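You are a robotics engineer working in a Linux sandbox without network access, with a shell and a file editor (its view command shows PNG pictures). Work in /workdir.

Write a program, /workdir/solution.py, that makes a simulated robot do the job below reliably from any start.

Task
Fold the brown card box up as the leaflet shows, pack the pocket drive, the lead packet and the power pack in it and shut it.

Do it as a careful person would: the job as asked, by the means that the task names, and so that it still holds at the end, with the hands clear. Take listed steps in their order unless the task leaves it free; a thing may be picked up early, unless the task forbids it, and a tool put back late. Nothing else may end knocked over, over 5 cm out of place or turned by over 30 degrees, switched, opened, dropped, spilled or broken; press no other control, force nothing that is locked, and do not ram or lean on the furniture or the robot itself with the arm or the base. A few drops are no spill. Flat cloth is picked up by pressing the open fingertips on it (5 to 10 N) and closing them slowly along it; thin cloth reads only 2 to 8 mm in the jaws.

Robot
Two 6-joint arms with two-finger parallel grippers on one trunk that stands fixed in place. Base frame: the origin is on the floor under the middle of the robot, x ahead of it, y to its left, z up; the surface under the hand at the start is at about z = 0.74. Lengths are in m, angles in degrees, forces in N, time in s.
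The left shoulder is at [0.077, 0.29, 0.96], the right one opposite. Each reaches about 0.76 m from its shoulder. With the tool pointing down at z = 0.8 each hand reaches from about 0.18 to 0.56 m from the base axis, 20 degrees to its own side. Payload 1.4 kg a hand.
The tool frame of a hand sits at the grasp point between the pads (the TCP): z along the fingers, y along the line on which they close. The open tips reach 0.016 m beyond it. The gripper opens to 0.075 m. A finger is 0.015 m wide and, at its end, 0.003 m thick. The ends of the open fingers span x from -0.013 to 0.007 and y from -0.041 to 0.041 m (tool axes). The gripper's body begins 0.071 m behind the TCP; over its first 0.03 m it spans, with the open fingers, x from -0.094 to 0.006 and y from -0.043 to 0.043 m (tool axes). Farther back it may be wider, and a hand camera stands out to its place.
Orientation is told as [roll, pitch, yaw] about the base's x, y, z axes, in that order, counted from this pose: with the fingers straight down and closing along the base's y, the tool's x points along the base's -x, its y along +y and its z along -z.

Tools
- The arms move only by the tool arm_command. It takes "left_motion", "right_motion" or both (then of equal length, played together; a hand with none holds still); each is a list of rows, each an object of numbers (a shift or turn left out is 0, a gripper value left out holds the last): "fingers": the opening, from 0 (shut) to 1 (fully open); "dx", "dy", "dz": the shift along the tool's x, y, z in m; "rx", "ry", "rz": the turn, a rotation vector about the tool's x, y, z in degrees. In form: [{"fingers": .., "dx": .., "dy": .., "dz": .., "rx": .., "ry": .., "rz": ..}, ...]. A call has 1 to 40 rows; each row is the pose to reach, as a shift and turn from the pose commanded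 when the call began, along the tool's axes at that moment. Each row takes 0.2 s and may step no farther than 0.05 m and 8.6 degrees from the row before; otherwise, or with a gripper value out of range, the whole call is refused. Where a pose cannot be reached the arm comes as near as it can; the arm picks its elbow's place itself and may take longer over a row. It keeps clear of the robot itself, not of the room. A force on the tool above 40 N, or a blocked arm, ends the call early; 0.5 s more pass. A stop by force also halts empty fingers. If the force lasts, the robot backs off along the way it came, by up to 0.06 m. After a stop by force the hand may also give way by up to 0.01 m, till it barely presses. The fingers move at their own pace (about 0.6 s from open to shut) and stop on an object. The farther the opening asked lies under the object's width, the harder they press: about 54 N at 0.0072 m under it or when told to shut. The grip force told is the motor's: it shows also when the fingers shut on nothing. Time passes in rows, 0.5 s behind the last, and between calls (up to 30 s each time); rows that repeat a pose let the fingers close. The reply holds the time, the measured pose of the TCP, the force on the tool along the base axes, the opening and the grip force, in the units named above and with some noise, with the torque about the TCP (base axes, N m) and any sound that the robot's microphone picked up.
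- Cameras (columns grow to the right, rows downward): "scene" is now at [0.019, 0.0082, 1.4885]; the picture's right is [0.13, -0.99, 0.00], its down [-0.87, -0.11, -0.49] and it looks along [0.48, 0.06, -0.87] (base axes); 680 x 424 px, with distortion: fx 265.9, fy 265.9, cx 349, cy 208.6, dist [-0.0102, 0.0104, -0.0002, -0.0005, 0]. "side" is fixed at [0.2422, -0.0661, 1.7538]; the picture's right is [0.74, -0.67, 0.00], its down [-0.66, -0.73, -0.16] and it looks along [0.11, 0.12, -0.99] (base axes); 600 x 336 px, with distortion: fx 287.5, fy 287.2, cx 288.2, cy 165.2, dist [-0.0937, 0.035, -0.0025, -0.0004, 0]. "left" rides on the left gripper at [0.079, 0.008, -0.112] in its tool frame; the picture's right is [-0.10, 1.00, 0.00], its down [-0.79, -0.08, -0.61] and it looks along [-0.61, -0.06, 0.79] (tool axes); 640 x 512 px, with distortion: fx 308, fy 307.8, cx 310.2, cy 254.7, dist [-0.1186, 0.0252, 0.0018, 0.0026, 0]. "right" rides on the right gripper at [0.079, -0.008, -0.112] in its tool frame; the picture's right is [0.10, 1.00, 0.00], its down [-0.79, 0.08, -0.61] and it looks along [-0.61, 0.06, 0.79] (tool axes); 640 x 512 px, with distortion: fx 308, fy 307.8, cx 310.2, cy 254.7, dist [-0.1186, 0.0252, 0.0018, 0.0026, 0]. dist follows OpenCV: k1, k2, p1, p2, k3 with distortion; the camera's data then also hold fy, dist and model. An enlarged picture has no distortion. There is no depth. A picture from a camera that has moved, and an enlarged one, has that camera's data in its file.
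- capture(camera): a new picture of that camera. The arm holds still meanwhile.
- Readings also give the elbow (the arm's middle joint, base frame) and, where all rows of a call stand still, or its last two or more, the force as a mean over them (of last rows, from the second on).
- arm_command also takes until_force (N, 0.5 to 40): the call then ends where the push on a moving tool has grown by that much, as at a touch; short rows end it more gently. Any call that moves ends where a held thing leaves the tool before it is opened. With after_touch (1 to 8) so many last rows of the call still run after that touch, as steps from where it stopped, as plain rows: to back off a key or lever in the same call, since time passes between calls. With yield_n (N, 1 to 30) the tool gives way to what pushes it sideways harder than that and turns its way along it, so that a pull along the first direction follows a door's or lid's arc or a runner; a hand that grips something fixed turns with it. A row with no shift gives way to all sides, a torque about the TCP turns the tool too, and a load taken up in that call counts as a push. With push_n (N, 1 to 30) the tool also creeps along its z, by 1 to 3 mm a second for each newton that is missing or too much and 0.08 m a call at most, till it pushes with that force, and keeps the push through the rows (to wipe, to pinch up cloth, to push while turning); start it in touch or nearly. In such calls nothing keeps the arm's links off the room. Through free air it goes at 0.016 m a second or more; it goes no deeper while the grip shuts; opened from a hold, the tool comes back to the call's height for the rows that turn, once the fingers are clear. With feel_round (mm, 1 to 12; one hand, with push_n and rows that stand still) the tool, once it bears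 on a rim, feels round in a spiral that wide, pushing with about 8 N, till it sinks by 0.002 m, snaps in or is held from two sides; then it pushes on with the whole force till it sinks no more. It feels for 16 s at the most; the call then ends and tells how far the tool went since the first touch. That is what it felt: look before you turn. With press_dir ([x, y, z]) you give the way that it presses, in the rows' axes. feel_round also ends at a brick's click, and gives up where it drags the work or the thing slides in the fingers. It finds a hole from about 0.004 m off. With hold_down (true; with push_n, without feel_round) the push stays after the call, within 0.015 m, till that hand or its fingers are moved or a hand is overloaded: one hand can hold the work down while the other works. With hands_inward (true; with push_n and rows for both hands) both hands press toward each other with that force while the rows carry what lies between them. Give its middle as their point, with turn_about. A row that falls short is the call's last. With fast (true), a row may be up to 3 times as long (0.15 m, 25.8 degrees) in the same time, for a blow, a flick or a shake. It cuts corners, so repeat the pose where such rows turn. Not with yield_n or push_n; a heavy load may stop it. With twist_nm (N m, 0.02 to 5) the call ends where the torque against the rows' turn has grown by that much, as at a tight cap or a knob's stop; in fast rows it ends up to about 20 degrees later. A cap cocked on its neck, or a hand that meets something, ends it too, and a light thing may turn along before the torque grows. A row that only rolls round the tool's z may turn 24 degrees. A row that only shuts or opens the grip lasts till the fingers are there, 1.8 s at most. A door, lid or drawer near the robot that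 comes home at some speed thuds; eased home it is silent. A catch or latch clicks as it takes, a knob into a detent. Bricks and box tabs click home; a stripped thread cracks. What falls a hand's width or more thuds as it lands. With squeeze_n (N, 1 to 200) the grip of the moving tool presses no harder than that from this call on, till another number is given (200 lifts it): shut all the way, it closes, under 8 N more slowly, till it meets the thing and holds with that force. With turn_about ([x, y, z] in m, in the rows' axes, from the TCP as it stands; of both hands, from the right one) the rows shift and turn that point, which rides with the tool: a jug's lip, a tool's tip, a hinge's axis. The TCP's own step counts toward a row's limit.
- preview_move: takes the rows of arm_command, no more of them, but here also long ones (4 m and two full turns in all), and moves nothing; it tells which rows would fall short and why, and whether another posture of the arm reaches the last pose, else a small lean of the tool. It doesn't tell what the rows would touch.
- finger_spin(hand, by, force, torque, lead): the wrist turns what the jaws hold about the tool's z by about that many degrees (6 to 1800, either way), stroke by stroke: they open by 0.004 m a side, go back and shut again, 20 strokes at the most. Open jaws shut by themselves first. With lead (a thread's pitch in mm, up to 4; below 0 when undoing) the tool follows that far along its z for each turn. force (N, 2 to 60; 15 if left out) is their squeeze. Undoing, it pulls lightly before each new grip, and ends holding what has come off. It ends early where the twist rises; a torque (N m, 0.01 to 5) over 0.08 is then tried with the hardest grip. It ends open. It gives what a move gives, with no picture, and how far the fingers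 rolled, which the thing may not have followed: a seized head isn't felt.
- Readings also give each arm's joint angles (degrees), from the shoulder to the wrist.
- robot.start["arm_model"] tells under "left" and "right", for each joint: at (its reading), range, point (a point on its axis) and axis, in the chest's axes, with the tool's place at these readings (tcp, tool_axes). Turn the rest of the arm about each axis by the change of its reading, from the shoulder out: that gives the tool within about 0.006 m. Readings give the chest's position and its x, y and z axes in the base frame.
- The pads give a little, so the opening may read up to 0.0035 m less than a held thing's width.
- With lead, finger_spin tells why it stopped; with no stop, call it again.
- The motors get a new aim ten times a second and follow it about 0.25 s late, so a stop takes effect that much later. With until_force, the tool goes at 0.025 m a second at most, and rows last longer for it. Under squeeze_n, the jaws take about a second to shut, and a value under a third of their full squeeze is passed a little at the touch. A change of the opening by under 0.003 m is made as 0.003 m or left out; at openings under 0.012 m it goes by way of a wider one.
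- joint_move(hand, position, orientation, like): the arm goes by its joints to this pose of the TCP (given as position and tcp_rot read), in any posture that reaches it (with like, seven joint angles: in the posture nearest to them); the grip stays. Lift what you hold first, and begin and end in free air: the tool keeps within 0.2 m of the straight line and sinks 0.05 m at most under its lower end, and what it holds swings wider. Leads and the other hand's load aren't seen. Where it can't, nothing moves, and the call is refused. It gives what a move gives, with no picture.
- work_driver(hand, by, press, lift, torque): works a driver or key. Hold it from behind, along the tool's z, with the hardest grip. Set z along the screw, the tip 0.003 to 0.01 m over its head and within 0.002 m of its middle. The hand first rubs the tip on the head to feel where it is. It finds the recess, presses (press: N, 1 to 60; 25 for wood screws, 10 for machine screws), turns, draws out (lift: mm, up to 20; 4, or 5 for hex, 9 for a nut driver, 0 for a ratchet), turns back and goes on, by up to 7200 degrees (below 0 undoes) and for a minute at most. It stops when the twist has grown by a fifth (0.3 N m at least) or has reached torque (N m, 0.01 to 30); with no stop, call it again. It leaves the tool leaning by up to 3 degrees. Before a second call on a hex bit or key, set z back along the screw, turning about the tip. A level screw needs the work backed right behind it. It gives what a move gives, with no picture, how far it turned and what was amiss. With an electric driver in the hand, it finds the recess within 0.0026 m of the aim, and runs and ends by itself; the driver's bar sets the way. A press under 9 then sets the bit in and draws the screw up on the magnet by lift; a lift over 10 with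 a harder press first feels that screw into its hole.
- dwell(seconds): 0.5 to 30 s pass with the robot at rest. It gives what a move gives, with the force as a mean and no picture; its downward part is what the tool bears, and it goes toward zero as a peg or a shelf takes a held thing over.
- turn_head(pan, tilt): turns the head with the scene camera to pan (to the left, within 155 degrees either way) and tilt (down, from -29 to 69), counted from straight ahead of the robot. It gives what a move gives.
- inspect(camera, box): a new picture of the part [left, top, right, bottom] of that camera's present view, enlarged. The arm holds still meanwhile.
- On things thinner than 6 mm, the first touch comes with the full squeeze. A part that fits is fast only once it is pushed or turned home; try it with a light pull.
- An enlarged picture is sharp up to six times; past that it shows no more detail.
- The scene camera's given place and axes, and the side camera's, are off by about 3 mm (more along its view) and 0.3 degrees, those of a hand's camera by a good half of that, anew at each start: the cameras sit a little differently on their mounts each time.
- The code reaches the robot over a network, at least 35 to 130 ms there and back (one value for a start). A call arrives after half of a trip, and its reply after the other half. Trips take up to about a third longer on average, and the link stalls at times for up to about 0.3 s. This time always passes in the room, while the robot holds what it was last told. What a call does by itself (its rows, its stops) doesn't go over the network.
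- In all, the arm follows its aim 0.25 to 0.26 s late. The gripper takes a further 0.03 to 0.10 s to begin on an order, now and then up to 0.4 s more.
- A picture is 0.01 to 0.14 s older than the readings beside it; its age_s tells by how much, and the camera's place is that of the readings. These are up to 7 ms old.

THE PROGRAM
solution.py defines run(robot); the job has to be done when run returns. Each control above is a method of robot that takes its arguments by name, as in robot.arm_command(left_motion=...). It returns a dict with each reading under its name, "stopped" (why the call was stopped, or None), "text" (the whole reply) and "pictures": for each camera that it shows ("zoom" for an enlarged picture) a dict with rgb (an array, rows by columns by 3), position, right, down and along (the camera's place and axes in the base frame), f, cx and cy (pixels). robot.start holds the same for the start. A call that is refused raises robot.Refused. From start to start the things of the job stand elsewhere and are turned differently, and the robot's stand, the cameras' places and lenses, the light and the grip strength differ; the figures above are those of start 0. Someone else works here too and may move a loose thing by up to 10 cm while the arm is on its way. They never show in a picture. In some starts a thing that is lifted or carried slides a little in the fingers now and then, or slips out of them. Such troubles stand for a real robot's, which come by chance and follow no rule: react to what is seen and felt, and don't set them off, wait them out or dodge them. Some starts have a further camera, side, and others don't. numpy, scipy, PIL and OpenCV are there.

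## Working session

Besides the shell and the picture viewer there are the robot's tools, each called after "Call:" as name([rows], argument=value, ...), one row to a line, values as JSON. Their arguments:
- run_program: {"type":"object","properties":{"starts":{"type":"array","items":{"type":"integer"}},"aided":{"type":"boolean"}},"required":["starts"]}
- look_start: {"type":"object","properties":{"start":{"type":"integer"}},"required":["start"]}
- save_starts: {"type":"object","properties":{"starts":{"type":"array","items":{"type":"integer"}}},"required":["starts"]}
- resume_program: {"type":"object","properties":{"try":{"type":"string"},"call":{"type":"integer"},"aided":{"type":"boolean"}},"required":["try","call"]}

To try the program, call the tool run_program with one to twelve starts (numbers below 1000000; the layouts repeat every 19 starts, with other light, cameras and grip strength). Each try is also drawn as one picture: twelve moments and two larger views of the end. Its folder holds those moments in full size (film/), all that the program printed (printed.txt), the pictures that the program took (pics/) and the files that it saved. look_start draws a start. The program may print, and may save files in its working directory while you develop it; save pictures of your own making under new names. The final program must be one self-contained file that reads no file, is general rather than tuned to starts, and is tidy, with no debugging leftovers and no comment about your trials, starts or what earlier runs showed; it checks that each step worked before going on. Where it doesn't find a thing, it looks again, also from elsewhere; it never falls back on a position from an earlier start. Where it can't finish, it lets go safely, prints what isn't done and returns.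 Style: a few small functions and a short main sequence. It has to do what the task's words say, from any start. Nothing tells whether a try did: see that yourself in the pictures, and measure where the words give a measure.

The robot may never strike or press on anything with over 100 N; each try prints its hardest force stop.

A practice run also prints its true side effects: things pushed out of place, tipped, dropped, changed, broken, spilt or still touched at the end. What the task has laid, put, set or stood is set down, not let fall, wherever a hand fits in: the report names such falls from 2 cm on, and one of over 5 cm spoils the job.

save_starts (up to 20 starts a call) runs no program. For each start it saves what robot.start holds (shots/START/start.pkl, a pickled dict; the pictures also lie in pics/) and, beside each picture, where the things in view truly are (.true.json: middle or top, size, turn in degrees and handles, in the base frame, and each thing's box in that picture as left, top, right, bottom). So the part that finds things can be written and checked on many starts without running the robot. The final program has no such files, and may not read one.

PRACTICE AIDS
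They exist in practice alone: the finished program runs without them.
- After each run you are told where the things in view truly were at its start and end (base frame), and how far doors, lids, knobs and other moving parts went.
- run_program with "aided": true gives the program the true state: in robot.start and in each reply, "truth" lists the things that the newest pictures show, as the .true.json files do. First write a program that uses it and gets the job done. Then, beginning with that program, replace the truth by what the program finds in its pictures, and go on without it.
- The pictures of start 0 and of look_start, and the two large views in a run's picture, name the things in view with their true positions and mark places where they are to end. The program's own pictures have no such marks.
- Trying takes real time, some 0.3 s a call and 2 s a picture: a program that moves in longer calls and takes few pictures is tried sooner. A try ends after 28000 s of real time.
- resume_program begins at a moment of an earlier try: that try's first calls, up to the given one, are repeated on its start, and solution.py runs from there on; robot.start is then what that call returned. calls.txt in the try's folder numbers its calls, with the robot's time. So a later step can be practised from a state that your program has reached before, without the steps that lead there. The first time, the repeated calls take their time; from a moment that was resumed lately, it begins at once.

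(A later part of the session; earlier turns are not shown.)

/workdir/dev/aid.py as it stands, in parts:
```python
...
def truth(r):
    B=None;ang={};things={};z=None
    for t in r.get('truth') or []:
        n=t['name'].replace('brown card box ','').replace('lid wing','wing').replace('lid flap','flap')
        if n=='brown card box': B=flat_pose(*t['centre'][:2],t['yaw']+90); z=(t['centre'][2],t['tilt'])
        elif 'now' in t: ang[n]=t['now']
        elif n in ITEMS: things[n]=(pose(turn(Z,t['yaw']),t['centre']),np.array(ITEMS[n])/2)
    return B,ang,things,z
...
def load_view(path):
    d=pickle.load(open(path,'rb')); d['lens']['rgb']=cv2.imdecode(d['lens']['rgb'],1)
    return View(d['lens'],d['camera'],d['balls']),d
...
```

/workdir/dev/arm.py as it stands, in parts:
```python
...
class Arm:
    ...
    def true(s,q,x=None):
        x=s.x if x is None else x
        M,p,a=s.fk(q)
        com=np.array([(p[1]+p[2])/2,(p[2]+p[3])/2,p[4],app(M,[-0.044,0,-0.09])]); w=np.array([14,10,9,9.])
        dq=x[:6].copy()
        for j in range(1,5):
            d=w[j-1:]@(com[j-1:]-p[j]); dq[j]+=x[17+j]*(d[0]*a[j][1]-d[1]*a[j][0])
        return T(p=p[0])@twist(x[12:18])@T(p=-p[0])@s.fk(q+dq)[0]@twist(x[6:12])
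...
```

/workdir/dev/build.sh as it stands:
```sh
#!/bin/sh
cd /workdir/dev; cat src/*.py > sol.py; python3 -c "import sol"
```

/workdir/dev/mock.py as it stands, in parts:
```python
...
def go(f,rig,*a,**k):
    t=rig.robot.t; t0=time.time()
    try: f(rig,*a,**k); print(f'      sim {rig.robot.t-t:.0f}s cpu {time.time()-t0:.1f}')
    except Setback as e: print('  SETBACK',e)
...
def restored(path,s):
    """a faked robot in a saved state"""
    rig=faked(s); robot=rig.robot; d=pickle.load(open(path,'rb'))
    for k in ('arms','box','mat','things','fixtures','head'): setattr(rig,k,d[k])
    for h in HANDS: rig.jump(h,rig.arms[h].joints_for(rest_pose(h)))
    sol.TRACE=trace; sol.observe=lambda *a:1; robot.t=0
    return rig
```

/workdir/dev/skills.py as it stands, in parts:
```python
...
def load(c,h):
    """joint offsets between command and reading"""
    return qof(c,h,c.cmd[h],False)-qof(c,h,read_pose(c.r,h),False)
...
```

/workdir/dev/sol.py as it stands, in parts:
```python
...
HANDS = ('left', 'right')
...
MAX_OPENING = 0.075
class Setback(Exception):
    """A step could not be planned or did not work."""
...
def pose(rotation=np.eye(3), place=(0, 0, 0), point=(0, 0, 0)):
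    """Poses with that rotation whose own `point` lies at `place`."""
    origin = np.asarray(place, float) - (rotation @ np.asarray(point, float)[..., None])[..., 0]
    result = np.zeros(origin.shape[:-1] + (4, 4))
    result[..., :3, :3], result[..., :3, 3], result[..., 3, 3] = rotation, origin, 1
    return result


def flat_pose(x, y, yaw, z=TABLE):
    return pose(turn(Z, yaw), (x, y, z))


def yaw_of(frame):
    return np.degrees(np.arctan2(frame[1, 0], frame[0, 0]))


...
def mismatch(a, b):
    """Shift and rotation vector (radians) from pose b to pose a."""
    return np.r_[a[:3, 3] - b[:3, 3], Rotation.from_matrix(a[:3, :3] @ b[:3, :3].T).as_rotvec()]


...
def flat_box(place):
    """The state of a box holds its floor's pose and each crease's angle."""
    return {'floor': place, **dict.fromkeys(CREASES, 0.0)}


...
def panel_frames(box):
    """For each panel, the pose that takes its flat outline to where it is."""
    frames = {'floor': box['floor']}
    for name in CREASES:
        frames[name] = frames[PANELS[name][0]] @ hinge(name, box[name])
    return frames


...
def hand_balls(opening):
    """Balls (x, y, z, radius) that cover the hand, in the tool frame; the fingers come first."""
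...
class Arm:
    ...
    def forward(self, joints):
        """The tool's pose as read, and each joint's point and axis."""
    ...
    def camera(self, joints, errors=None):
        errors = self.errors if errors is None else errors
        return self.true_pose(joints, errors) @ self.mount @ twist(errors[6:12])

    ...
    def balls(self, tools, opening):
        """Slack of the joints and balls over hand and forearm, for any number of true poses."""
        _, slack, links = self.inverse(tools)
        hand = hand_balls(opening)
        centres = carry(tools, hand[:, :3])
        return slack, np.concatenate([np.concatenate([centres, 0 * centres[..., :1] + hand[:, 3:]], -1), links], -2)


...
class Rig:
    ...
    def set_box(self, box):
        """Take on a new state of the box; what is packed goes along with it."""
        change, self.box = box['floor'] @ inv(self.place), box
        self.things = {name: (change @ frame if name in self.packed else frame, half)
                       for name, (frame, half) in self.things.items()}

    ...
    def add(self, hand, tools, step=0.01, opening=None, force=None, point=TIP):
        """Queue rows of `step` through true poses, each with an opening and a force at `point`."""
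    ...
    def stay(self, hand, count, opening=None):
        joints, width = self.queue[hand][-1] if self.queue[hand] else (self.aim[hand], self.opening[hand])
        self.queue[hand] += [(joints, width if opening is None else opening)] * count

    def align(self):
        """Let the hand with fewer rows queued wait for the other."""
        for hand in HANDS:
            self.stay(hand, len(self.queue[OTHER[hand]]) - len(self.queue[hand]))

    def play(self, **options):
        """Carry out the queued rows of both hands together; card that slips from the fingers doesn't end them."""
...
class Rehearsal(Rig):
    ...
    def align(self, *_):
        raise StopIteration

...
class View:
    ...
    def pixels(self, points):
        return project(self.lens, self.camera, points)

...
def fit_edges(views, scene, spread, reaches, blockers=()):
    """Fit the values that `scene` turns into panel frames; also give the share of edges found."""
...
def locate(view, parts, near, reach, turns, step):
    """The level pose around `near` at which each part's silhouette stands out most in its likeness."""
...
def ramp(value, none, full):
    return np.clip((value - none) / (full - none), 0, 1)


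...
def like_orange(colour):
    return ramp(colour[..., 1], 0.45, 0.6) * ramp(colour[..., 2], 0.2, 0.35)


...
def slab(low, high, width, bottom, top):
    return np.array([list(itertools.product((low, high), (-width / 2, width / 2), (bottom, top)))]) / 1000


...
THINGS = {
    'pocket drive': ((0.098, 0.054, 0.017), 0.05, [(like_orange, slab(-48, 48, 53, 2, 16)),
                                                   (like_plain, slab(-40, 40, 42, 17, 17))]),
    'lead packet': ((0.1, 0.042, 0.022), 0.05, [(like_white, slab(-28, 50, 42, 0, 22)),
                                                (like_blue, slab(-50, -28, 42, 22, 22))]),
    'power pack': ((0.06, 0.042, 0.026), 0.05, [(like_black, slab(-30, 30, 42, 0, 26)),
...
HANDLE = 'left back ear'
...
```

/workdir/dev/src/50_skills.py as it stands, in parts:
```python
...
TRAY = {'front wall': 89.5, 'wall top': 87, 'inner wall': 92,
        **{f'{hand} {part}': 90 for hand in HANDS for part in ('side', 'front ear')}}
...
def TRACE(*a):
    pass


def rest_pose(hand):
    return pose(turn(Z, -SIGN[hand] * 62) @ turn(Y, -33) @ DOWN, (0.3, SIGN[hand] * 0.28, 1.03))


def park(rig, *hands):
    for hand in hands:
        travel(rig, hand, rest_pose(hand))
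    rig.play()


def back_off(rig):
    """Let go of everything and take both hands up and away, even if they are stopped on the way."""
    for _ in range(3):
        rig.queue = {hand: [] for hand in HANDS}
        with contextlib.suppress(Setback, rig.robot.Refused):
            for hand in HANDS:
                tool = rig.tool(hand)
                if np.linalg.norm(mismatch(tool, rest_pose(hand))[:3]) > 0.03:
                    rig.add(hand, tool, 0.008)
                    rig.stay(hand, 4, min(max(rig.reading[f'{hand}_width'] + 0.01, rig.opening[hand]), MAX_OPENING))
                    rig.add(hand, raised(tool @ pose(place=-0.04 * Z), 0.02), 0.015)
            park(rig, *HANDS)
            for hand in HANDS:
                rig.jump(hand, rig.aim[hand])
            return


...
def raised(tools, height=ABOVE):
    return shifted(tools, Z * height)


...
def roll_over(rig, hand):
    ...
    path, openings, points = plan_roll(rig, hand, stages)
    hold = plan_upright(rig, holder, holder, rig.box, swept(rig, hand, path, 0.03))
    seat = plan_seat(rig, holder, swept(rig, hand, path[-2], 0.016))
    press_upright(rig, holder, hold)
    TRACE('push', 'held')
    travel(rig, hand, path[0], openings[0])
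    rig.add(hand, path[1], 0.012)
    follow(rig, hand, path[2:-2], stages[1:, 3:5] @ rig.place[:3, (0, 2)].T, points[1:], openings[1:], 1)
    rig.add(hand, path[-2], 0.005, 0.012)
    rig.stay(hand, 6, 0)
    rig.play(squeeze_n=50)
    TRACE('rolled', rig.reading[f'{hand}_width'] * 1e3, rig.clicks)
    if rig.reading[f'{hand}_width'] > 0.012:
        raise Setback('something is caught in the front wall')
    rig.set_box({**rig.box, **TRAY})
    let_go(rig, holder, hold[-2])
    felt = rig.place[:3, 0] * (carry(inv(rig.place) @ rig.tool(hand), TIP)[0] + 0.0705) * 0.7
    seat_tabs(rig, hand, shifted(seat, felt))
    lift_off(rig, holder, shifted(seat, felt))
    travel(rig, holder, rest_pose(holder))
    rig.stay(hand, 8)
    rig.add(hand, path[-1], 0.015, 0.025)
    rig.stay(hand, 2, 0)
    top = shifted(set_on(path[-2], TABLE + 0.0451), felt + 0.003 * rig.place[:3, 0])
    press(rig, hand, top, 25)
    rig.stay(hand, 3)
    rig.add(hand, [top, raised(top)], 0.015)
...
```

Call:
resume_program(try="060_start13", call=167, aided=true)

```text
start 13: the program ran to its end; ended at 482 s after 27 calls; force stops 0; side effects: kit box front is still touched; kit box inner is still touched; kit box left back ear is still touched; picture: runs/062_start13/film.png
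truly, at the start (base frame, m): brown card box middle [0.417, 0.084, 0.741], turned -81.0 degrees; pocket drive middle [0.426, -0.117, 0.748], turned 98.0 degrees; brown card box inside top [0.419, 0.084, 0.743], turned -81.0 degrees; lead packet middle [0.612, -0.09, 0.751], turned -21.0 degrees; power pack middle [0.603, 0.322, 0.753], turned 16.0 degrees; brown card box right front ear middle [0.338, -0.048, 0.741], turned to -0.0 degrees (shut 90.0, open 0.0); brown card box left front ear middle [0.302, 0.186, 0.741], turned to -0.0 degrees (shut 90.0, open 0.0); brown card box front wall middle [0.322, 0.069, 0.741], turned to -0.0 degrees (shut 90.0, open 0.0); brown card box wall top middle [0.298, 0.065, 0.741], turned to -0.0 degrees (shut 90.0, open 0.0); brown card box inner wall middle [0.273, 0.062, 0.741], turned to 0.0 degrees (shut 90.0, open 0.0); brown card box left side middle [0.399, 0.201, 0.741], turned to 0.0 degrees (shut 90.0, open 0.0); brown card box right side middle [0.435, -0.033, 0.741], turned to 0.0 degrees (shut 90.0, open 0.0); brown card box left back ear middle [0.493, 0.215, 0.741], turned to 0.0 degrees (shut 90.0, open 0.0); brown card box back wall middle [0.512, 0.098, 0.741], turned to -0.0 degrees (shut 90.0, open 0.0); brown card box right back ear middle [0.529, -0.018, 0.741], turned to 0.0 degrees (shut 90.0, open 0.0); blue usb plug middle [0.3, 0.428, 0.744], turned -90.0 degrees
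truly, at the end (base frame, m): brown card box middle [0.385, 0.074, 0.741], turned -34.0 degrees; pocket drive middle [0.451, -0.144, 0.748], turned 179.0 degrees; brown card box inside top [0.386, 0.075, 0.743], turned -34.0 degrees; lead packet middle [0.567, -0.143, 0.751], turned -1.0 degrees; power pack middle [0.298, 0.348, 0.753], turned 0.0 degrees; brown card box left back ear middle [0.367, 0.175, 0.762], turned to 83.0 degrees (shut 90.0, open 0.0); brown card box inner wall middle [0.35, 0.021, 0.766], turned to 91.1 degrees (shut 90.0, open 0.0); brown card box front wall middle [0.344, 0.012, 0.763], turned to 89.4 degrees (shut 90.0, open 0.0); brown card box wall top middle [0.346, 0.015, 0.785], turned to 76.6 degrees (shut 90.0, open 0.0); brown card box right front ear middle [0.404, -0.024, 0.764], turned to 89.5 degrees (shut 90.0, open 0.0); brown card box back wall middle [0.439, 0.154, 0.741], turned to 0.0 degrees (shut 90.0, open 0.0); brown card box left side middle [0.306, 0.127, 0.763], turned to 91.8 degrees (shut 90.0, open 0.0); brown card box left front ear middle [0.289, 0.053, 0.762], turned to 89.8 degrees (shut 90.0, open 0.0); brown card box right side middle [0.466, 0.02, 0.763], turned to 88.4 degrees (shut 90.0, open 0.0); brown card box left lid wing middle [0.4, 0.291, 0.742], turned to 0.0 degrees (shut 90.0, open 0.0); brown card box lid middle [0.489, 0.229, 0.742], turned to -0.0 degrees (shut 90.0, open 0.0)
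truly, parts that move: brown card box right front ear turns from 90 (shut) to 0 (open) degrees: -0 at the start, -21.2 to 133.9 on the way, 89.5 at the end; brown card box left front ear turns from 90 (shut) to 0 (open) degrees: -0 at the start, -0 to 154.3 on the way, 89.8 at the end; brown card box front wall turns from 90 (shut) to 0 (open) degrees: -0 at the start, -0 to 90.3 on the way, 89.4 at the end; brown card box wall top turns from 90 (shut) to 0 (open) degrees: -0 at the start, -0 to 98.3 on the way, 76.6 at the end; brown card box inner wall turns from 90 (shut) to 0 (open) degrees: 0 at the start, 0 to 91.1 on the way, 91.1 at the end; brown card box left side turns from 90 (shut) to 0 (open) degrees: 0 at the start, -10 to 92.2 on the way, 91.8 at the end; brown card box right side turns from 90 (shut) to 0 (open) degrees: 0 at the start, 0 to 143.6 on the way, 88.4 at the end; brown card box left back ear turns from 90 (shut) to 0 (open) degrees: 0 at the start, -0.1 to 164.3 on the way, 83 at the end
  plan r fw 0 up -22,-17 cam 0,-98 tip -144,-28,44 | False
  plan l lbe 31 up 8,19 cam -16,97 tip 70,85,31 | False
  plan l fw 36 up 0,34 cam -100,0 tip -67,85,46 | False
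   push held
170 push: TRUE fw=15 lbe=82 lfe=89 ls=92 rbe=89 rfe=74 rs=76 wt=38 box [-0.   1.1] 1
   push 0 [-5.1  0.8 -1. ] [ 2. -0.  1.] 11.8
172 push: TRUE fw=21 iw=4 lbe=82 lfe=89 ls=92 rbe=89 rfe=74 wt=50 box [-0.   1.1] 1
   push 1 [-2.   0.9 -1.2] [2.  0.2 1.2] 11.8
174 push: TRUE fw=44 iw=5 lbe=82 lfe=89 ls=92 rbe=89 rfe=74 wt=56 box [0.6 0.3] 1
   push 2 [3.8 0.9 0.9] [ 2.4  0.3 -1.3] 11.8
176 push: TRUE fw=56 iw=6 lbe=82 lfe=89 ls=92 rfe=78 rs=76 wt=64 box [ 1.1 -0.5] 2
   push 3 [-2.7  0.  -1.3] [ 2.6  0.5 -3.2] 39.7
178 push: TRUE fw=77 iw=7 lbe=83 lfe=89 ls=92 rfe=92 rs=76 wt=66 box [ 2.5 -0.7] 2
   push 4 [0.8 0.2 0.7] [ 1.1  0.6 -5.1] 44.2
180 push: TRUE fw=90 iw=10 lbe=83 lfe=90 ls=92 rfe=111 rs=82 wt=70 box [ 2.5 -0.7] 2
   push 5 [5.  0.1 1.9] [ 0.1  0.6 -5.9] 44.2
182 push: TRUE fw=90 iw=25 lbe=83 lfe=90 ls=92 rfe=107 rs=88 wt=73 box [ 2.5 -0.7] 2
   push 6 [ 2.3 -0.7  1.3] [ 0.4  0.6 -6.7] 41.3
184 push: TRUE fw=90 iw=31 lbe=83 lfe=90 ls=92 rfe=93 rs=88 wt=84 box [ 2.5 -0.7] 2
   push 7 [-0.3 -1.2 -0.3] [ 0.7  0.5 -4.5] 35.8
186 push: TRUE fw=90 iw=31 lbe=83 lfe=90 ls=92 rfe=93 rs=90 wt=96 box [ 2.5 -0.7] 2
   push 8 [-0.5  0.2 -2.7] [ 0.7  0.2 -2.7] 36.2
188 push: TRUE fw=90 iw=40 lbe=83 lfe=90 ls=92 rfe=91 rs=90 wt=98 box [ 2.5 -0.7] 2
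   push 8 [ 0.3  0.1 -1.2] [ 0.8  0.1 -4.2] 33.8
190 push: TRUE fw=90 iw=44 lbe=83 lfe=90 ls=92 rfe=90 rs=90 wt=98 box [ 2.5 -0.7] 2
rolled 17.8 0
192 rolled: TRUE fw=89 iw=84 lbe=83 lfe=90 ls=92 rfe=90 rs=89 wt=81 box [ 2.5 -0.7] 2
something is caught in the front wall
194 end: TRUE fw=89 iw=90 lbe=83 lfe=90 ls=92 rfe=90 rs=88 wt=77 box [ 2.5 -0.7] 2
```

```bash
cd /workdir; python - <<'EOF'
p='dev/src/50_skills.py'; s=open(p).read()
old=s[s.index("            for hand in HANDS:\n                tool = rig.tool(hand)"):s.index("            park(rig, *HANDS)\n")]
s=s.replace(old,'''            for width, hand in sorted(((rig.reading[f'{hand}_width'], hand) for hand in HANDS), reverse=True):
                tool = rig.tool(hand)
                if np.linalg.norm(mismatch(tool, rest_pose(hand))[:3]) > 0.03:
                    rig.add(hand, tool, 0.008)
                    rig.stay(hand, 4, MAX_OPENING if width > 0.005 else 0.014)
                    rig.add(hand, raised(tool @ pose(place=-0.04 * Z), 0.02), 0.015)
                    rig.align()
''')
old=s[s.index("    rig.add(hand, path[-2], 0.005, 0.012)\n"):s.index("    rig.set_box({**rig.box, **TRAY})")]
s=s.replace(old,'''    rig.add(hand, path[-2], 0.005, 0.012)
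    for rise in 0, 0.001, 0.003, 0.005, 0.005:
        rig.add(hand, raised(path[-2], rise))
        rig.stay(hand, 7, 0)
        rig.play(squeeze_n=50)
        TRACE('rolled', rig.reading[f'{hand}_width'] * 1e3, rig.clicks)
        if rig.reading[f'{hand}_width'] < 0.012:
            break
    else:
        raise Setback('something is caught in the front wall')
''')
open(p,'w').write(s)
EOF
sh dev/build.sh; cat dev/mock.py; cat dev/whole.py
```

```text
"""offline planning checks"""
import sys; sys.path.insert(0,'/workdir/dev')
from aid import *
import json
def layout(s):
    st=pickle.load(open(f'/workdir/shots/{s}/start.pkl','rb')); t=json.load(open(f'/workdir/shots/{s}/pics/000_scene.true.json')); t=t if isinstance(t,list) else t['things']
    rig=Rig(type('R',(),{'start':st})); place,_,rig.things,_=truth({'truth':t}); rig.box=flat_box(place)
    C=card_corners(rig.box); fence_mat(rig,C[...,0].min(),max(C[...,0].max()+0.01,0.64),place[1,3]-0.255,place[1,3]+0.255)
    return rig
def attempt(f,*a,**k):
    try: return f'{f(*a,**k)[0]:4.0f}'
    except Setback: return '   -'
def blame(rig,hand,path,opening,states,touch=()):
    """worst obstacle at each step of a path"""
    slack,balls=rig.arms[hand].balls(path,opening); out=[]
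    margin=np.r_[np.clip(0.002-(hand_balls(0)[:,2]-TIP[2])*0.16,0,0.02),[0.025]*6]
    for k in range(len(path)):
        blocks={**rig.fixtures,**rig.things,**panel_blocks(states[min(k,len(states)-1)])}; w=(-9,)
        for n,b in blocks.items():
            d=1-(block_distance(balls[k,:,:3],b)-balls[k,:,3])/margin
            if n in touch: d[:FINGER_BALLS]=0
            elif n=='table' or n in PANELS and abs(b[0][2,3]-TABLE)<CARD: d[:FINGER_BALLS]-=0.003/margin[:FINGER_BALLS]
            if d.max()>w[0]: w=(d.max(),SH(str(n)),d.argmax()-FINGER_BALLS)
        out.append(f'{w[0]:.1f}:{w[1]}#{w[2]}' if w[0]>0 else '.')
    return f'slack {slack.min():.0f} '+' '.join(out)
class Fake:
    """a robot that goes exactly where it is told; counts time"""
    class Refused(Exception): pass
    def __init__(s,start):
        s.start=start; s.t=0; s.T={h:pose(Rotation.from_euler('xyz',start[f'{h}_tcp_rot'],degrees=True).as_matrix()@DOWN,start[f'{h}_position']) for h in HANDS}; s.w={h:.075 for h in HANDS}; s.log=[]
    def reply(s):
        r={'text':'','stopped':None,'t':s.t}
        for h in HANDS: r[f'{h}_position']=s.T[h][:3,3]; r[f'{h}_tcp_rot']=Rotation.from_matrix(s.T[h][:3,:3]@DOWN).as_euler('xyz',degrees=True); r[f'{h}_width']=s.w[h]; r[f'{h}_contact_force']=[0,0,0]
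        return r
    def dwell(s,seconds): s.t+=seconds+.6; return s.reply()
    def joint_move(s,hand,position,orientation,**k):
        s.T[hand]=pose(Rotation.from_euler('xyz',orientation,degrees=True).as_matrix()@DOWN,position); s.t+=1; return s.reply()
    def arm_command(s,**k):
        ns=set()
        for h in HANDS:
            rows=k.get(f'{h}_motion')
            if rows is None: continue
            ns.add(len(rows)); P=np.eye(4)
            for r in rows:
                Q=twist([r['dx'],r['dy'],r['dz'],*np.radians([r['rx'],r['ry'],r['rz']])]); m=mismatch(Q,P); P=Q
                assert np.linalg.norm(m[:3])<=.05 and np.degrees(np.linalg.norm(m[3:]))<=8.6 and 0<=r['fingers']<=1,m
            s.T[h]=s.T[h]@P; s.w[h]=rows[-1]['fingers']*.075
        assert len(ns)==1 and 0<min(ns)<=40,ns
        s.t+=.2*min(ns)+.6; return s.reply()
def faked(s):
    rig=layout(s); rig.robot=Fake(rig.robot.start)
    for h in HANDS: rig.jump(h,rig.arms[h].joints_for(rest_pose(h)))
    return rig
def canon(cx,cy,yaw=0,**ang):
    rig=faked(0); rig.box={**flat_box(flat_pose(cx,cy,yaw)),**ang}; fence_mat(rig,cx-0.17,max(cx+0.3,0.64),cy-0.255,cy+0.255)
    for n,(u,v) in {'pocket drive':(-0.02,-0.25),'lead packet':(0.12,-0.25),'power pack':(0.05,0.25)}.items():
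        rig.things[n]=flat_pose(cx+u,cy+v,0,TABLE+rig.things[n][1][2]),rig.things[n][1]
    rig.robot.t=0; sol.TRACE=trace
    return rig
def go(f,rig,*a,**k):
    t=rig.robot.t; t0=time.time()
    try: f(rig,*a,**k); print(f'      sim {rig.robot.t-t:.0f}s cpu {time.time()-t0:.1f}')
    except Setback as e: print('  SETBACK',e)
EARS={f'{h} {e} ear':90 for h in HANDS for e in('front','back')}
def cost(f,rig,*a,**k):
    """planning only"""
    class Done(Exception): pass
    def tr(*x):
        if x[0]=='plan': raise Done(x[4],x)
    sol.TRACE=tr
    try: f(rig,*a,**k); return '  ok'
    except Done as e: return f'{e.args[0]:4.0f}'
    except Setback: return '   -'
def posed(cx,cy,yaw,far=0.65,**ang):
    rig=canon(cx,cy,yaw,**ang); rig.things={}; rig.fixtures['leaflet']=between((max(far,card_corners(rig.box)[...,0].max()+.01),-1,0),(2,1,1.2)); del rig.fixtures['poster']; return rig
def restored(path,s):
    """a faked robot in a saved state"""
    rig=faked(s); robot=rig.robot; d=pickle.load(open(path,'rb'))
    for k in ('arms','box','mat','things','fixtures','head'): setattr(rig,k,d[k])
    for h in HANDS: rig.jump(h,rig.arms[h].joints_for(rest_pose(h)))
    sol.TRACE=trace; sol.observe=lambda *a:1; robot.t=0
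    return rig
import sys; sys.path.insert(0,'/workdir/dev')
from mock import *
import io,contextlib
REST={('pry_ear',HANDLE):15,('crease_side','right side'):23,('crease_front','front wall'):20,('crease_top','wall top'):33,('crease_back','back wall'):16,('raise_back','back wall'):38}
def whole(s,verbose=False):
    rig=faked(s); out=[]; t0=time.time()
    rig.mat=MATS.get(s,rig.mat); fence_mat(rig,*rig.mat)
    def tr(*a):
        if a[0]=='plan' and not isinstance(a[1],Rehearsal):
            out.append(f'{a[2][0]}:{SH(a[3])}={a[4]:.0f}')
            if verbose: trace(*a)
        if a[0]=='route' and a[2]>0.7: out.append(f'!{a[1][0]}{a[2]:.1f}')
        if a[0]=='bring': out.append(f'>[{a[2][0]:.0f},{a[2][1]:.0f},{a[3]:.0f}]#{a[1]}')
    sol.TRACE=tr; sol.observe=lambda *a:1; sol.find_things=lambda *a:1; sol.look_down=lambda *a:np.eye(4); sol.holds=lambda *a:True
    def step(rig,wish,action,crease,*angle):
        plain(rig,wish,action,crease,*angle)
        if not angle: return
        angle=angle[0]
        rig.box={**rig.box,crease:REST.get((action.__name__,crease),0.62*(angle-10))}
        if action is roll_front: rig.box.update({**EARS,'left side':89.5,'right side':89.5,**TRAY})
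        if action is crease_top: rig.box['front wall']=15
        if action is shut_lid: rig.box.update({'lid':90,'back wall':90})
    def att(rig,action,*a):
        try: action(rig,*a); return True
        except Setback as e:
            if action is move_thing and len(a[1])>1: out.append('(noroom)'); return False
            raise
    def fol(rig,hand,path,forces,points=TIP,openings=None,stride=3):
        rig.add(hand,path,0.008,openings); rig.play()
    sol.follow=fol; sol.seat_tabs=lambda rig,hand,seat:(travel(rig,OTHER[hand],raised(seat,0.03),0),rig.add(OTHER[hand],seat),rig.play()); sol.take_step=step; sol.attempt=att
    try:
        make_room(rig); work_through(rig,TRAY_STEPS); work_through(rig,LID_STEPS)
        for n in SLOTS: pack(rig,n)
        work_through(rig,SHUT_STEPS); res='OK'
    except Setback as e: res='FAIL '+str(e)
    print(s,res,np.array(rig.mat)*1e3,f'sim {rig.robot.t:.0f} cpu {time.time()-t0:.0f}',' '.join(out),flush=True)
    return rig
plain=sol.take_step
try: MATS=pickle.load(open('/workdir/dev/mats.pkl','rb'))
except Exception: MATS={}
if __name__=='__main__':
    for s in map(int,sys.argv[1].split(',')): whole(s,len(sys.argv)>2)
    import resource; print('rss',resource.getrusage(resource.RUSAGE_SELF).ru_maxrss/1e3)
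```

```bash
cd /workdir; sed -n 108,125p runs/060_start13/calls.txt; cat > /tmp/gap.py <<'EOF'
import sys; sys.path.insert(0,'/workdir/dev')
from mock import *
rig=restored('/workdir/runs/060_start13/state_110.pkl',13)
plain=Rig.play
def play(self,**k):
    self.align(); q=self.queue; out=[]
    for i in range(len(q['left'])):
        B={h:self.arms[h].balls(self.arms[h].forward(q[h][i][0])[0],0.01)[1] for h in HANDS}
        d=np.linalg.norm(B['left'][:,None,:3]-B['right'][None,:,:3],axis=-1)-B['left'][:,None,3]-B['right'][None,:,3]
        a,b=np.unravel_index(d.argmin(),d.shape); out.append(f'{d.min()*1e3:.0f}'+(f'({a-FINGER_BALLS},{b-FINGER_BALLS})' if d.min()<0.045 else ''))
    print(len(out),' '.join(out)); plain(self,**k)
Rig.play=play
def fol(rig,hand,path,forces,points=TIP,openings=None,stride=3):
    rig.add(hand,path,0.008,openings,forces); rig.play()
sol.follow=fol
go(fold_ear,rig,'right front ear',128)
print(hand_balls(0)[FINGER_BALLS:]*1e3)
EOF
python /tmp/gap.py
```

```text
108 273.1 s inspect
109 273.3 s inspect
110 273.4 s inspect
111 287.8 s arm_command
112 290.0 s arm_command
113 291.8 s arm_command
114 292.6 s arm_command
115 297.2 s dwell
116 299.7 s arm_command
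117 301.8 s arm_command
118 309.6 s arm_command
119 310.4 s joint_move
120 311.2 s joint_move
121 311.3 s inspect
122 311.4 s inspect
123 311.6 s inspect
124 326.3 s arm_command
125 327.1 s arm_command
  plan r rfe 21 up -36,-11 cam 61,-78 tip -120,-116,13 | up 17,-3 cam -34,-94 tip 0,0,3
53 432 411 389 365 336 310 279 247 220 203 185 163 143 125 111 102 98 101 108 106 106 102 100 99 99 99 100 101 102 98 96 97 101 96 91 87 85 84 83 80 78 77 73 71 68 63 59 53 47 40(24,12) 33(24,12) 25(24,12) 18(24,12)
34 25(24,12) 31(24,12) 38(24,12) 38(24,12) 36(24,-11) 33(24,-27) 29(24,-53) 28(24,-61) 38(29,25) 47 51 49 68 88 116 159 206 252 297 342 385 404 412 422 431 436 436 437 440 442 446 449 452 452
      sim 24s cpu 3.1
[[ -81.  -32.  -68.   15.]
 [ -81.  -11.  -68.   15.]
 [ -81.   11.  -68.   15.]
 [ -81.   32.  -68.   15.]
 [ -56.  -32.  -68.   15.]
 [ -56.  -11.  -68.   15.]
 [ -56.   11.  -68.   15.]
 [ -56.   32.  -68.   15.]
 [ -31.  -32.  -68.   15.]
 [ -31.  -11.  -68.   15.]
 [ -31.   11.  -68.   15.]
 [ -31.   32.  -68.   15.]
 [  -7.  -32.  -68.   15.]
 [  -7.  -11.  -68.   15.]
 [  -7.   11.  -68.   15.]
 [  -7.   32.  -68.   15.]
 [ -44.    0. -105.   31.]
 [ -44.    0. -135.   31.]
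 [ -44.    0. -165.   31.]
 [ -80.    0.  -92.   18.]
 [   0.    0. -120.   11.]
 [  20.    0. -120.   11.]
 [  40.    0. -120.   11.]
 [  60.    0. -120.   11.]
 [  85.    0. -118.   21.]]
```

```bash
cd /workdir; cat > /tmp/v1.py <<'EOF'
import sys,glob; sys.path.insert(0,'/workdir/dev')
from aid import *
for run in ['046_start0','046_start1','046_start3','046_start13']:
    fs=sorted(glob.glob(f'/workdir/runs/{run}/view_*.pkl')); k=0
    for i,f in enumerate(fs[:-2]):
        ns=[pickle.load(open(g,'rb'))['name'] for g in fs[i:i+3]]
        if ns==['scene','left','right']:
            out=[]
            for g in fs[i:i+3]:
                v,d=load_view(g); a=truth({'truth':pickle.load(open(fs[i+2],'rb'))['truth']})[1]
                box={**flat_box(d['box']['floor']),HANDLE:a.get(HANDLE,15)}
                val,share=fit_edges([v],lambda x:panel_frames({**box,'floor':box['floor']@flat_pose(*x,0)}),[.01,.01,3],(16,10,6,4,3))
                out.append(f"{d['name']} {val[:2]*1e3} {val[2]:.1f} {share:.2f}")
            print(run,f[-8:],' | '.join(out)); break
EOF
python /tmp/v1.py; python -c "
import json; t=json.load(open('/workdir/shots/1/pics/000_scene.true.json')); t=t if isinstance(t,list) else t['things']; print([x['name'] for x in t])"; grep -n "thing\|STEP.*pack" runs/046_start0/printed.txt | tail -14
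```

```text
046_start0 0060.pkl scene [0.1 0.1] -0.0 0.99 | left [ 0.3 -1.2] 0.0 0.97 | right [ 1.9 -1.5] -0.2 1.00
046_start1 0060.pkl scene [0.2 0.2] -0.0 0.80 | left [ 0.5 -0.8] -0.0 0.95 | right [-0.8 -5. ] -0.8 0.73
046_start3 0065.pkl scene [0.  0.1] -0.0 1.00 | left [ 1.6 -1.4] 0.1 0.95 | right [-0.1 -1.5] -0.2 0.98
046_start13 0067.pkl scene [0.  0.1] -0.0 1.00 | left [ 0.1 -3.7] 0.0 0.99 | right [-1.5 -0.3] -0.1 0.91
['brown card box', 'pocket drive', 'brown card box inside', 'lead packet', 'power pack', 'brown card box left side', 'brown card box left front ear', 'brown card box front wall', 'brown card box left back ear', 'brown card box right back ear', 'brown card box wall top', 'brown card box back wall', 'brown card box right side', 'brown card box inner wall', 'brown card box right lid wing', 'brown card box right front ear']
4:  thing power pack scene 0.16 [313.4 227. ] 130
8:  thing lead packet right 0.62 [ 512.4 -221. ] 62
11:  thing pocket drive right 0.25 [ 365.4 -210. ] 148
14:  thing power pack left 0.14 [314.4 229. ] 134
52:stop stopped in row 2 (right hand): the held thing left the tool; the commanded pose is now the measured one [[-1.5, 0.8, 2.6], [-0.4, -0.9, 0.8]]
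87:  thing lead packet scene 0.27 [ 569.4 -241. ] 0
88:247 STEP lead packet pack 0 t=697
90:  thing lead packet right 0.45 [ 568.4 -243. ] 0
93:  thing lead packet scene 0.56 [351.4  17. ] 48
94:  thing pocket drive scene 0.25 [ 450.4 -243. ] 178
95:259 STEP pocket drive pack 0 t=719
97:  thing pocket drive right 0.26 [ 450.4 -245. ] 180
100:  thing pocket drive scene 0.22 [431.4 -53. ] -132
101:  thing power pack scene 0.09 [374.4  46. ] 136
```

```bash
cd /workdir; cat > /tmp/v2.py <<'EOF'
import sys,glob; sys.path.insert(0,'/workdir/dev')
from aid import *
ims=[]
for run in ['046_start0','046_start1','046_start3','046_start13']:
    fs=sorted(glob.glob(f'/workdir/runs/{run}/view_*.pkl'))
    for f in fs[:40]:
        v,d=load_view(f)
        if d['name']=='left' and 'power pack' in d['things'] and np.linalg.norm(v.camera[:2,3]-d['things']['power pack'][0][:2,3])<0.15 and v.camera[2,3]<0.97:
            fr=d['things']['power pack'][0]; px=v.pixels(fr[:3,3]).astype(int); r=int(v.lens['f']*0.05/np.linalg.norm(v.camera[:3,3]-fr[:3,3]))
            sl=np.s_[max(px[1]-r,0):px[1]+r,max(px[0]-r,0):px[0]+r]
            row=[v.lens['rgb'][sl][:,:,::-1]]+[cv2.cvtColor((np.nan_to_num(g(v.colour[sl]))*255).astype(np.uint8),cv2.COLOR_GRAY2BGR) for g in (like_black,like_white)]
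            ims.append(np.vstack([cv2.resize(x,(200,200)) for x in row])); break
v,d=load_view(sorted(glob.glob('/workdir/runs/046_start0/view_*.pkl'))[0])
fs=sorted(glob.glob('/workdir/runs/046_start0/view_*.pkl'))
for f in fs:
    n=int(f[-8:-4])
    if 268<=n<=273:
        v,d=load_view(f); print(n,d['name'],v.lens['f'])
        if d['name']=='scene' and v.lens['f']<450:
            for c in [(0.374,0.046,0.75),(*d['things']['power pack'][0][:3,3],)]:
                px=v.pixels(np.array(c)).astype(int); r=45; sl=np.s_[max(px[1]-r,0):px[1]+r,max(px[0]-r,0):px[0]+r]
                row=[v.lens['rgb'][sl][:,:,::-1]]+[cv2.cvtColor((np.nan_to_num(g(v.colour[sl]))*255).astype(np.uint8),cv2.COLOR_GRAY2BGR) for g in (like_black,like_white)]
                ims.append(np.vstack([cv2.resize(x,(200,200)) for x in row]))
cv2.imwrite('/tmp/s.png',np.hstack(ims))
EOF
python /tmp/v2.py
```

```text
268 left 584.1
269 right 493.5
270 scene 466.0
271 scene 466.0
```

View /tmp/s.png

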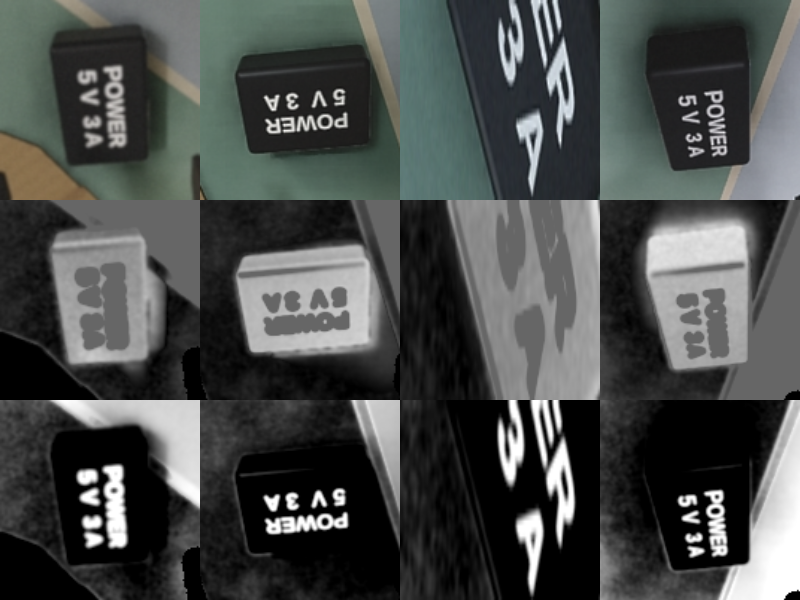

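```bash
cd /workdir; ls shots | wc -l; cat > /tmp/v3.py <<'EOF'
import sys,glob; sys.path.insert(0,'/workdir/dev')
from aid import *
def like_dark(c): return ramp(c[...,0],-0.2,-1.0)*(1-like_orange(c))
cands={'old':THINGS['power pack'][2],
 'three':THINGS['power pack'][2]+[(like_dark,slab(-30,30,42,0,26))],
 'dark':[(like_dark,slab(-30,30,42,0,26)),(like_white,slab(-21,21,24,26,26))]}
for run in ['046_start0','046_start1','046_start3','046_start13']:
    fs=sorted(glob.glob(f'/workdir/runs/{run}/view_*.pkl')); k=0
    for i,f in enumerate(fs):
        d=pickle.load(open(f,'rb'))
        if not(d['name']=='scene' and d['box'] and 440<d['lens']['f']<500 or d['name']=='scene' and i==3): continue
        v,d=load_view(f); t=truth({'truth':pickle.load(open(fs[min(i+1,len(fs)-1)],'rb'))['truth']})[2]
        fr=(d['things'].get('power pack') or t.get('power pack'))
        if fr is None: continue
        near=flat_pose(*fr[0][:2,3],yaw_of(fr[0])); out=[]
        keep=v.colour.copy()
        for n,parts in cands.items():
            v.colour=keep.copy(); p,s=locate(v,parts,near,0.012,range(-8,9,2),0.001)
            cv2.circle(v.colour,v.pixels(fr[0][:3,3]).astype(int).tolist(),int(v.lens['f']*0.04/0.85),[np.nan]*3,-1)
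            q,s2=locate(v,parts,flat_pose(0.43,0,0),0.36,range(0,180,8),0.003); q,s2=locate(v,parts,q,0.012,range(-8,9,2),0.001)
            out.append(f'{n} {s:.3f}/{s2:.3f} {(p-near)[:2,3]*1e3}')
        print(run,f[-8:-4],' | '.join(out))
EOF
python /tmp/v3.py
```

```text
19
046_start0 0006 old 0.160/0.078 [-2. -1.] | three 0.089/0.038 [-2. -2.] | dark 0.250/0.117 [-2. -1.]
046_start0 0247 old 0.130/0.064 [-1. -1.] | three 0.078/0.021 [-1. -1.] | dark 0.246/0.086 [-1. -1.]
046_start0 0258 old 0.130/0.092 [-1. -1.] | three 0.078/0.021 [-1. -1.] | dark 0.246/0.085 [-1. -1.]
046_start0 0259 old 0.130/0.091 [-1. -1.] | three 0.078/0.021 [-1. -1.] | dark 0.245/0.086 [-1. -1.]
046_start0 0270 old 0.130/0.092 [-1. -1.] | three 0.078/0.009 [-1. -1.] | dark 0.243/0.048 [-1. -1.]
046_start0 0271 old 0.130/0.093 [-1. -1.] | three 0.078/0.009 [-1. -1.] | dark 0.243/0.048 [-1. -1.]
046_start1 0006 old 0.137/0.064 [-5.  0.] | three 0.082/0.023 [-5.  0.] | dark 0.270/0.089 [-5.  0.]
046_start1 0247 old 0.107/0.065 [-1.  1.] | three 0.063/0.019 [-1.  0.] | dark 0.250/0.083 [0. 0.]
046_start1 0255 old 0.106/0.066 [-1.  1.] | three 0.063/0.020 [-1.  0.] | dark 0.250/0.084 [0. 0.]
046_start1 0260 old 0.106/0.065 [-1.  1.] | three 0.063/0.019 [-1.  0.] | dark 0.250/0.083 [0. 0.]
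046_start1 0265 old 0.106/0.064 [-1.  1.] | three 0.063/0.019 [-1.  0.] | dark 0.251/0.083 [0. 0.]
046_start1 0270 old 0.106/0.065 [-1.  1.] | three 0.063/0.020 [0. 0.] | dark 0.250/0.084 [0. 0.]
046_start3 0006 old 0.150/0.057 [ 3. -1.] | three 0.092/0.024 [ 2. -2.] | dark 0.228/0.086 [ 2. -1.]
046_start13 0006 old 0.123/0.064 [-3. -4.] | three 0.071/0.010 [-4. -4.] | dark 0.177/0.046 [-3. -4.]
```

```bash
cd /workdir; python - <<'EOF'
import cv2,numpy as np
a=cv2.imread('start0/pics/000_scene.png'); b=cv2.imread('start0/pics/000_side.png')
a=cv2.resize(a[0:212,200:540],None,fx=3,fy=3,interpolation=cv2.INTER_CUBIC); b=cv2.resize(b[0:212,200:540],None,fx=3,fy=3,interpolation=cv2.INTER_CUBIC)
cv2.imwrite('/tmp/s.png',np.hstack([a,b]))
EOF
```

```text
(no output)
```

View /tmp/s.png

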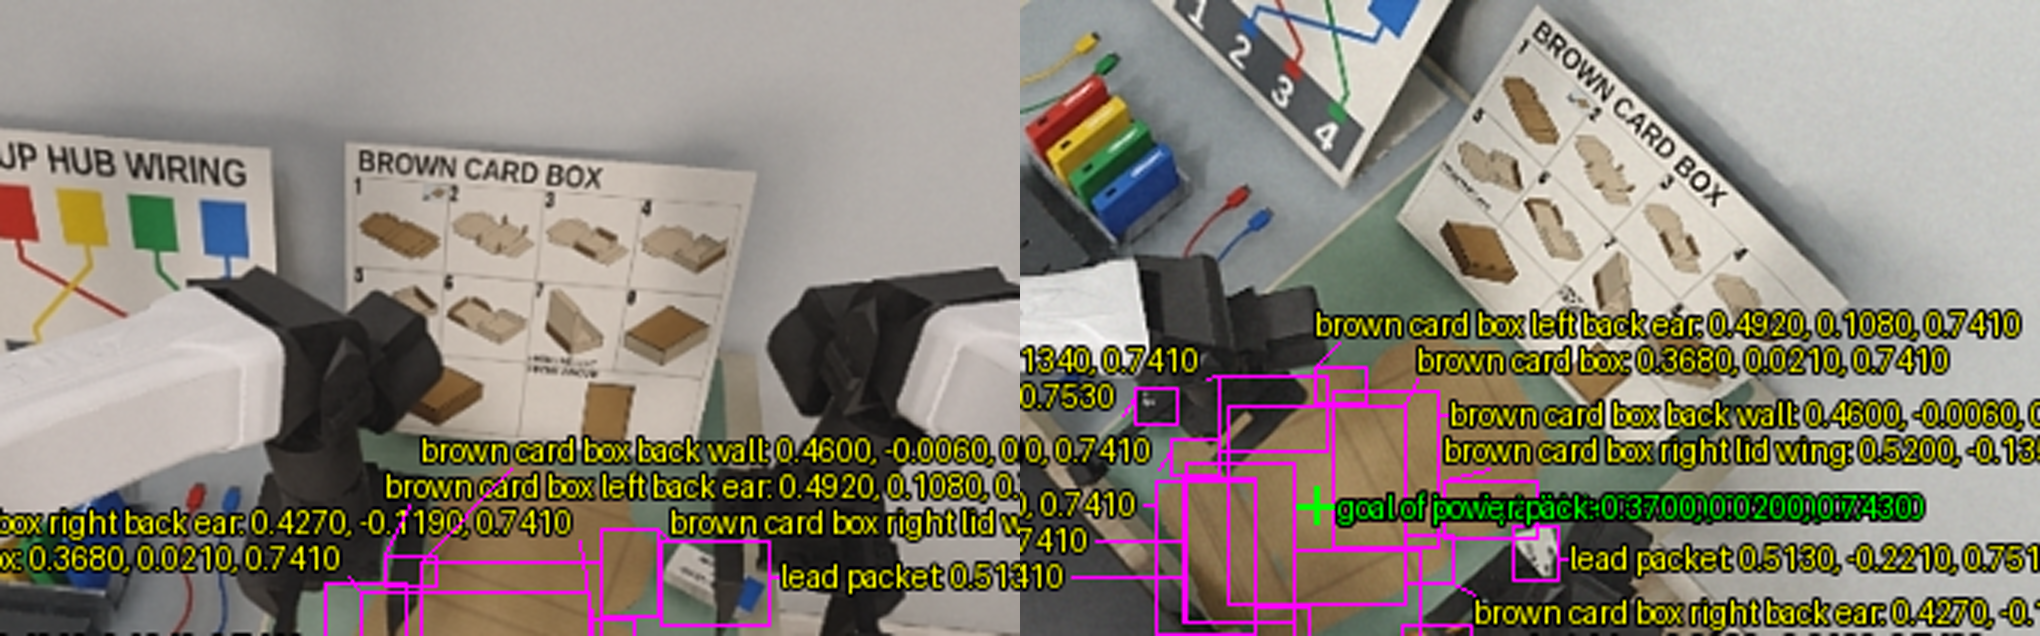

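```bash
cd /workdir; python - <<'EOF'
import json,cv2,numpy as np,pickle
def ray(cam,px):
    j=json.load(open(f'start0/pics/000_{cam}.json')); K=np.array([[j.get('fx',j.get('f')),0,j['cx']],[0,j.get('fy',j.get('f')),j['cy']],[0,0,1]])
    u=cv2.undistortPoints(np.array([[px]],float),K,np.array(j['dist'])).ravel()
    d=u[0]*np.array(j['right'])+u[1]*np.array(j['down'])+np.array(j['along']); return np.array(j['position']),d/np.linalg.norm(d)
def tri(a,b):
    t=np.linalg.lstsq(np.c_[a[1],-b[1]],b[0]-a[0],rcond=None)[0]; return (a[0]+a[1]*t[0]).round(3),(b[0]+b[1]*t[1]).round(3)
print('top left',tri(ray('scene',(315.3,47.7)),ray('side',(372.3,1.7))))
print('top right',tri(ray('scene',(452,57.3)),ray('side',(476.7,101.7))))
for n,c,p in (('bottom left','side',(325.3,72.3)),('poster br','side',(309,62))):
    o,d=ray(c,p); print(n,(o+d*(0.74-o[2])/d[2]).round(3))
print({k:np.round(v,3).tolist() for k,v in pickle.load(open('dev/mats.pkl','rb')).items()})
EOF
```

```text
top left (array([0.841, 0.218, 1.007]), array([0.841, 0.22 , 1.008]))
top right (array([ 0.838, -0.201,  1.011]), array([ 0.838, -0.202,  1.011]))
bottom left [0.696 0.224 0.74 ]
poster br [0.679 0.297 0.74 ]
{0: [0.181, 0.698, -0.249, 0.229], 1: [0.138, 0.64, -0.246, 0.252], 2: [0.139, 0.636, -0.297, 0.199], 3: [0.297, 0.8, -0.347, 0.149], 4: [0.192, 0.696, -0.301, 0.197], 5: [0.211, 0.7, -0.302, 0.162], 6: [0.125, 0.651, -0.195, 0.305], 7: [0.239, 0.745, -0.295, 0.169], 8: [0.128, 0.649, -0.198, 0.298], 9: [0.156, 0.644, -0.345, 0.151], 10: [0.224, 0.748, -0.302, 0.2], 11: [0.147, 0.684, -0.294, 0.206], 12: [0.141, 0.645, -0.199, 0.297], 13: [0.237, 0.745, -0.154, 0.348], 14: [0.184, 0.712, -0.246, 0.256], 15: [0.139, 0.639, -0.136, 0.346], 16: [0.152, 0.649, -0.199, 0.305], 17: [0.164, 0.646, -0.248, 0.25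], 18: [0.143, 0.654, -0.294, 0.204]}
```

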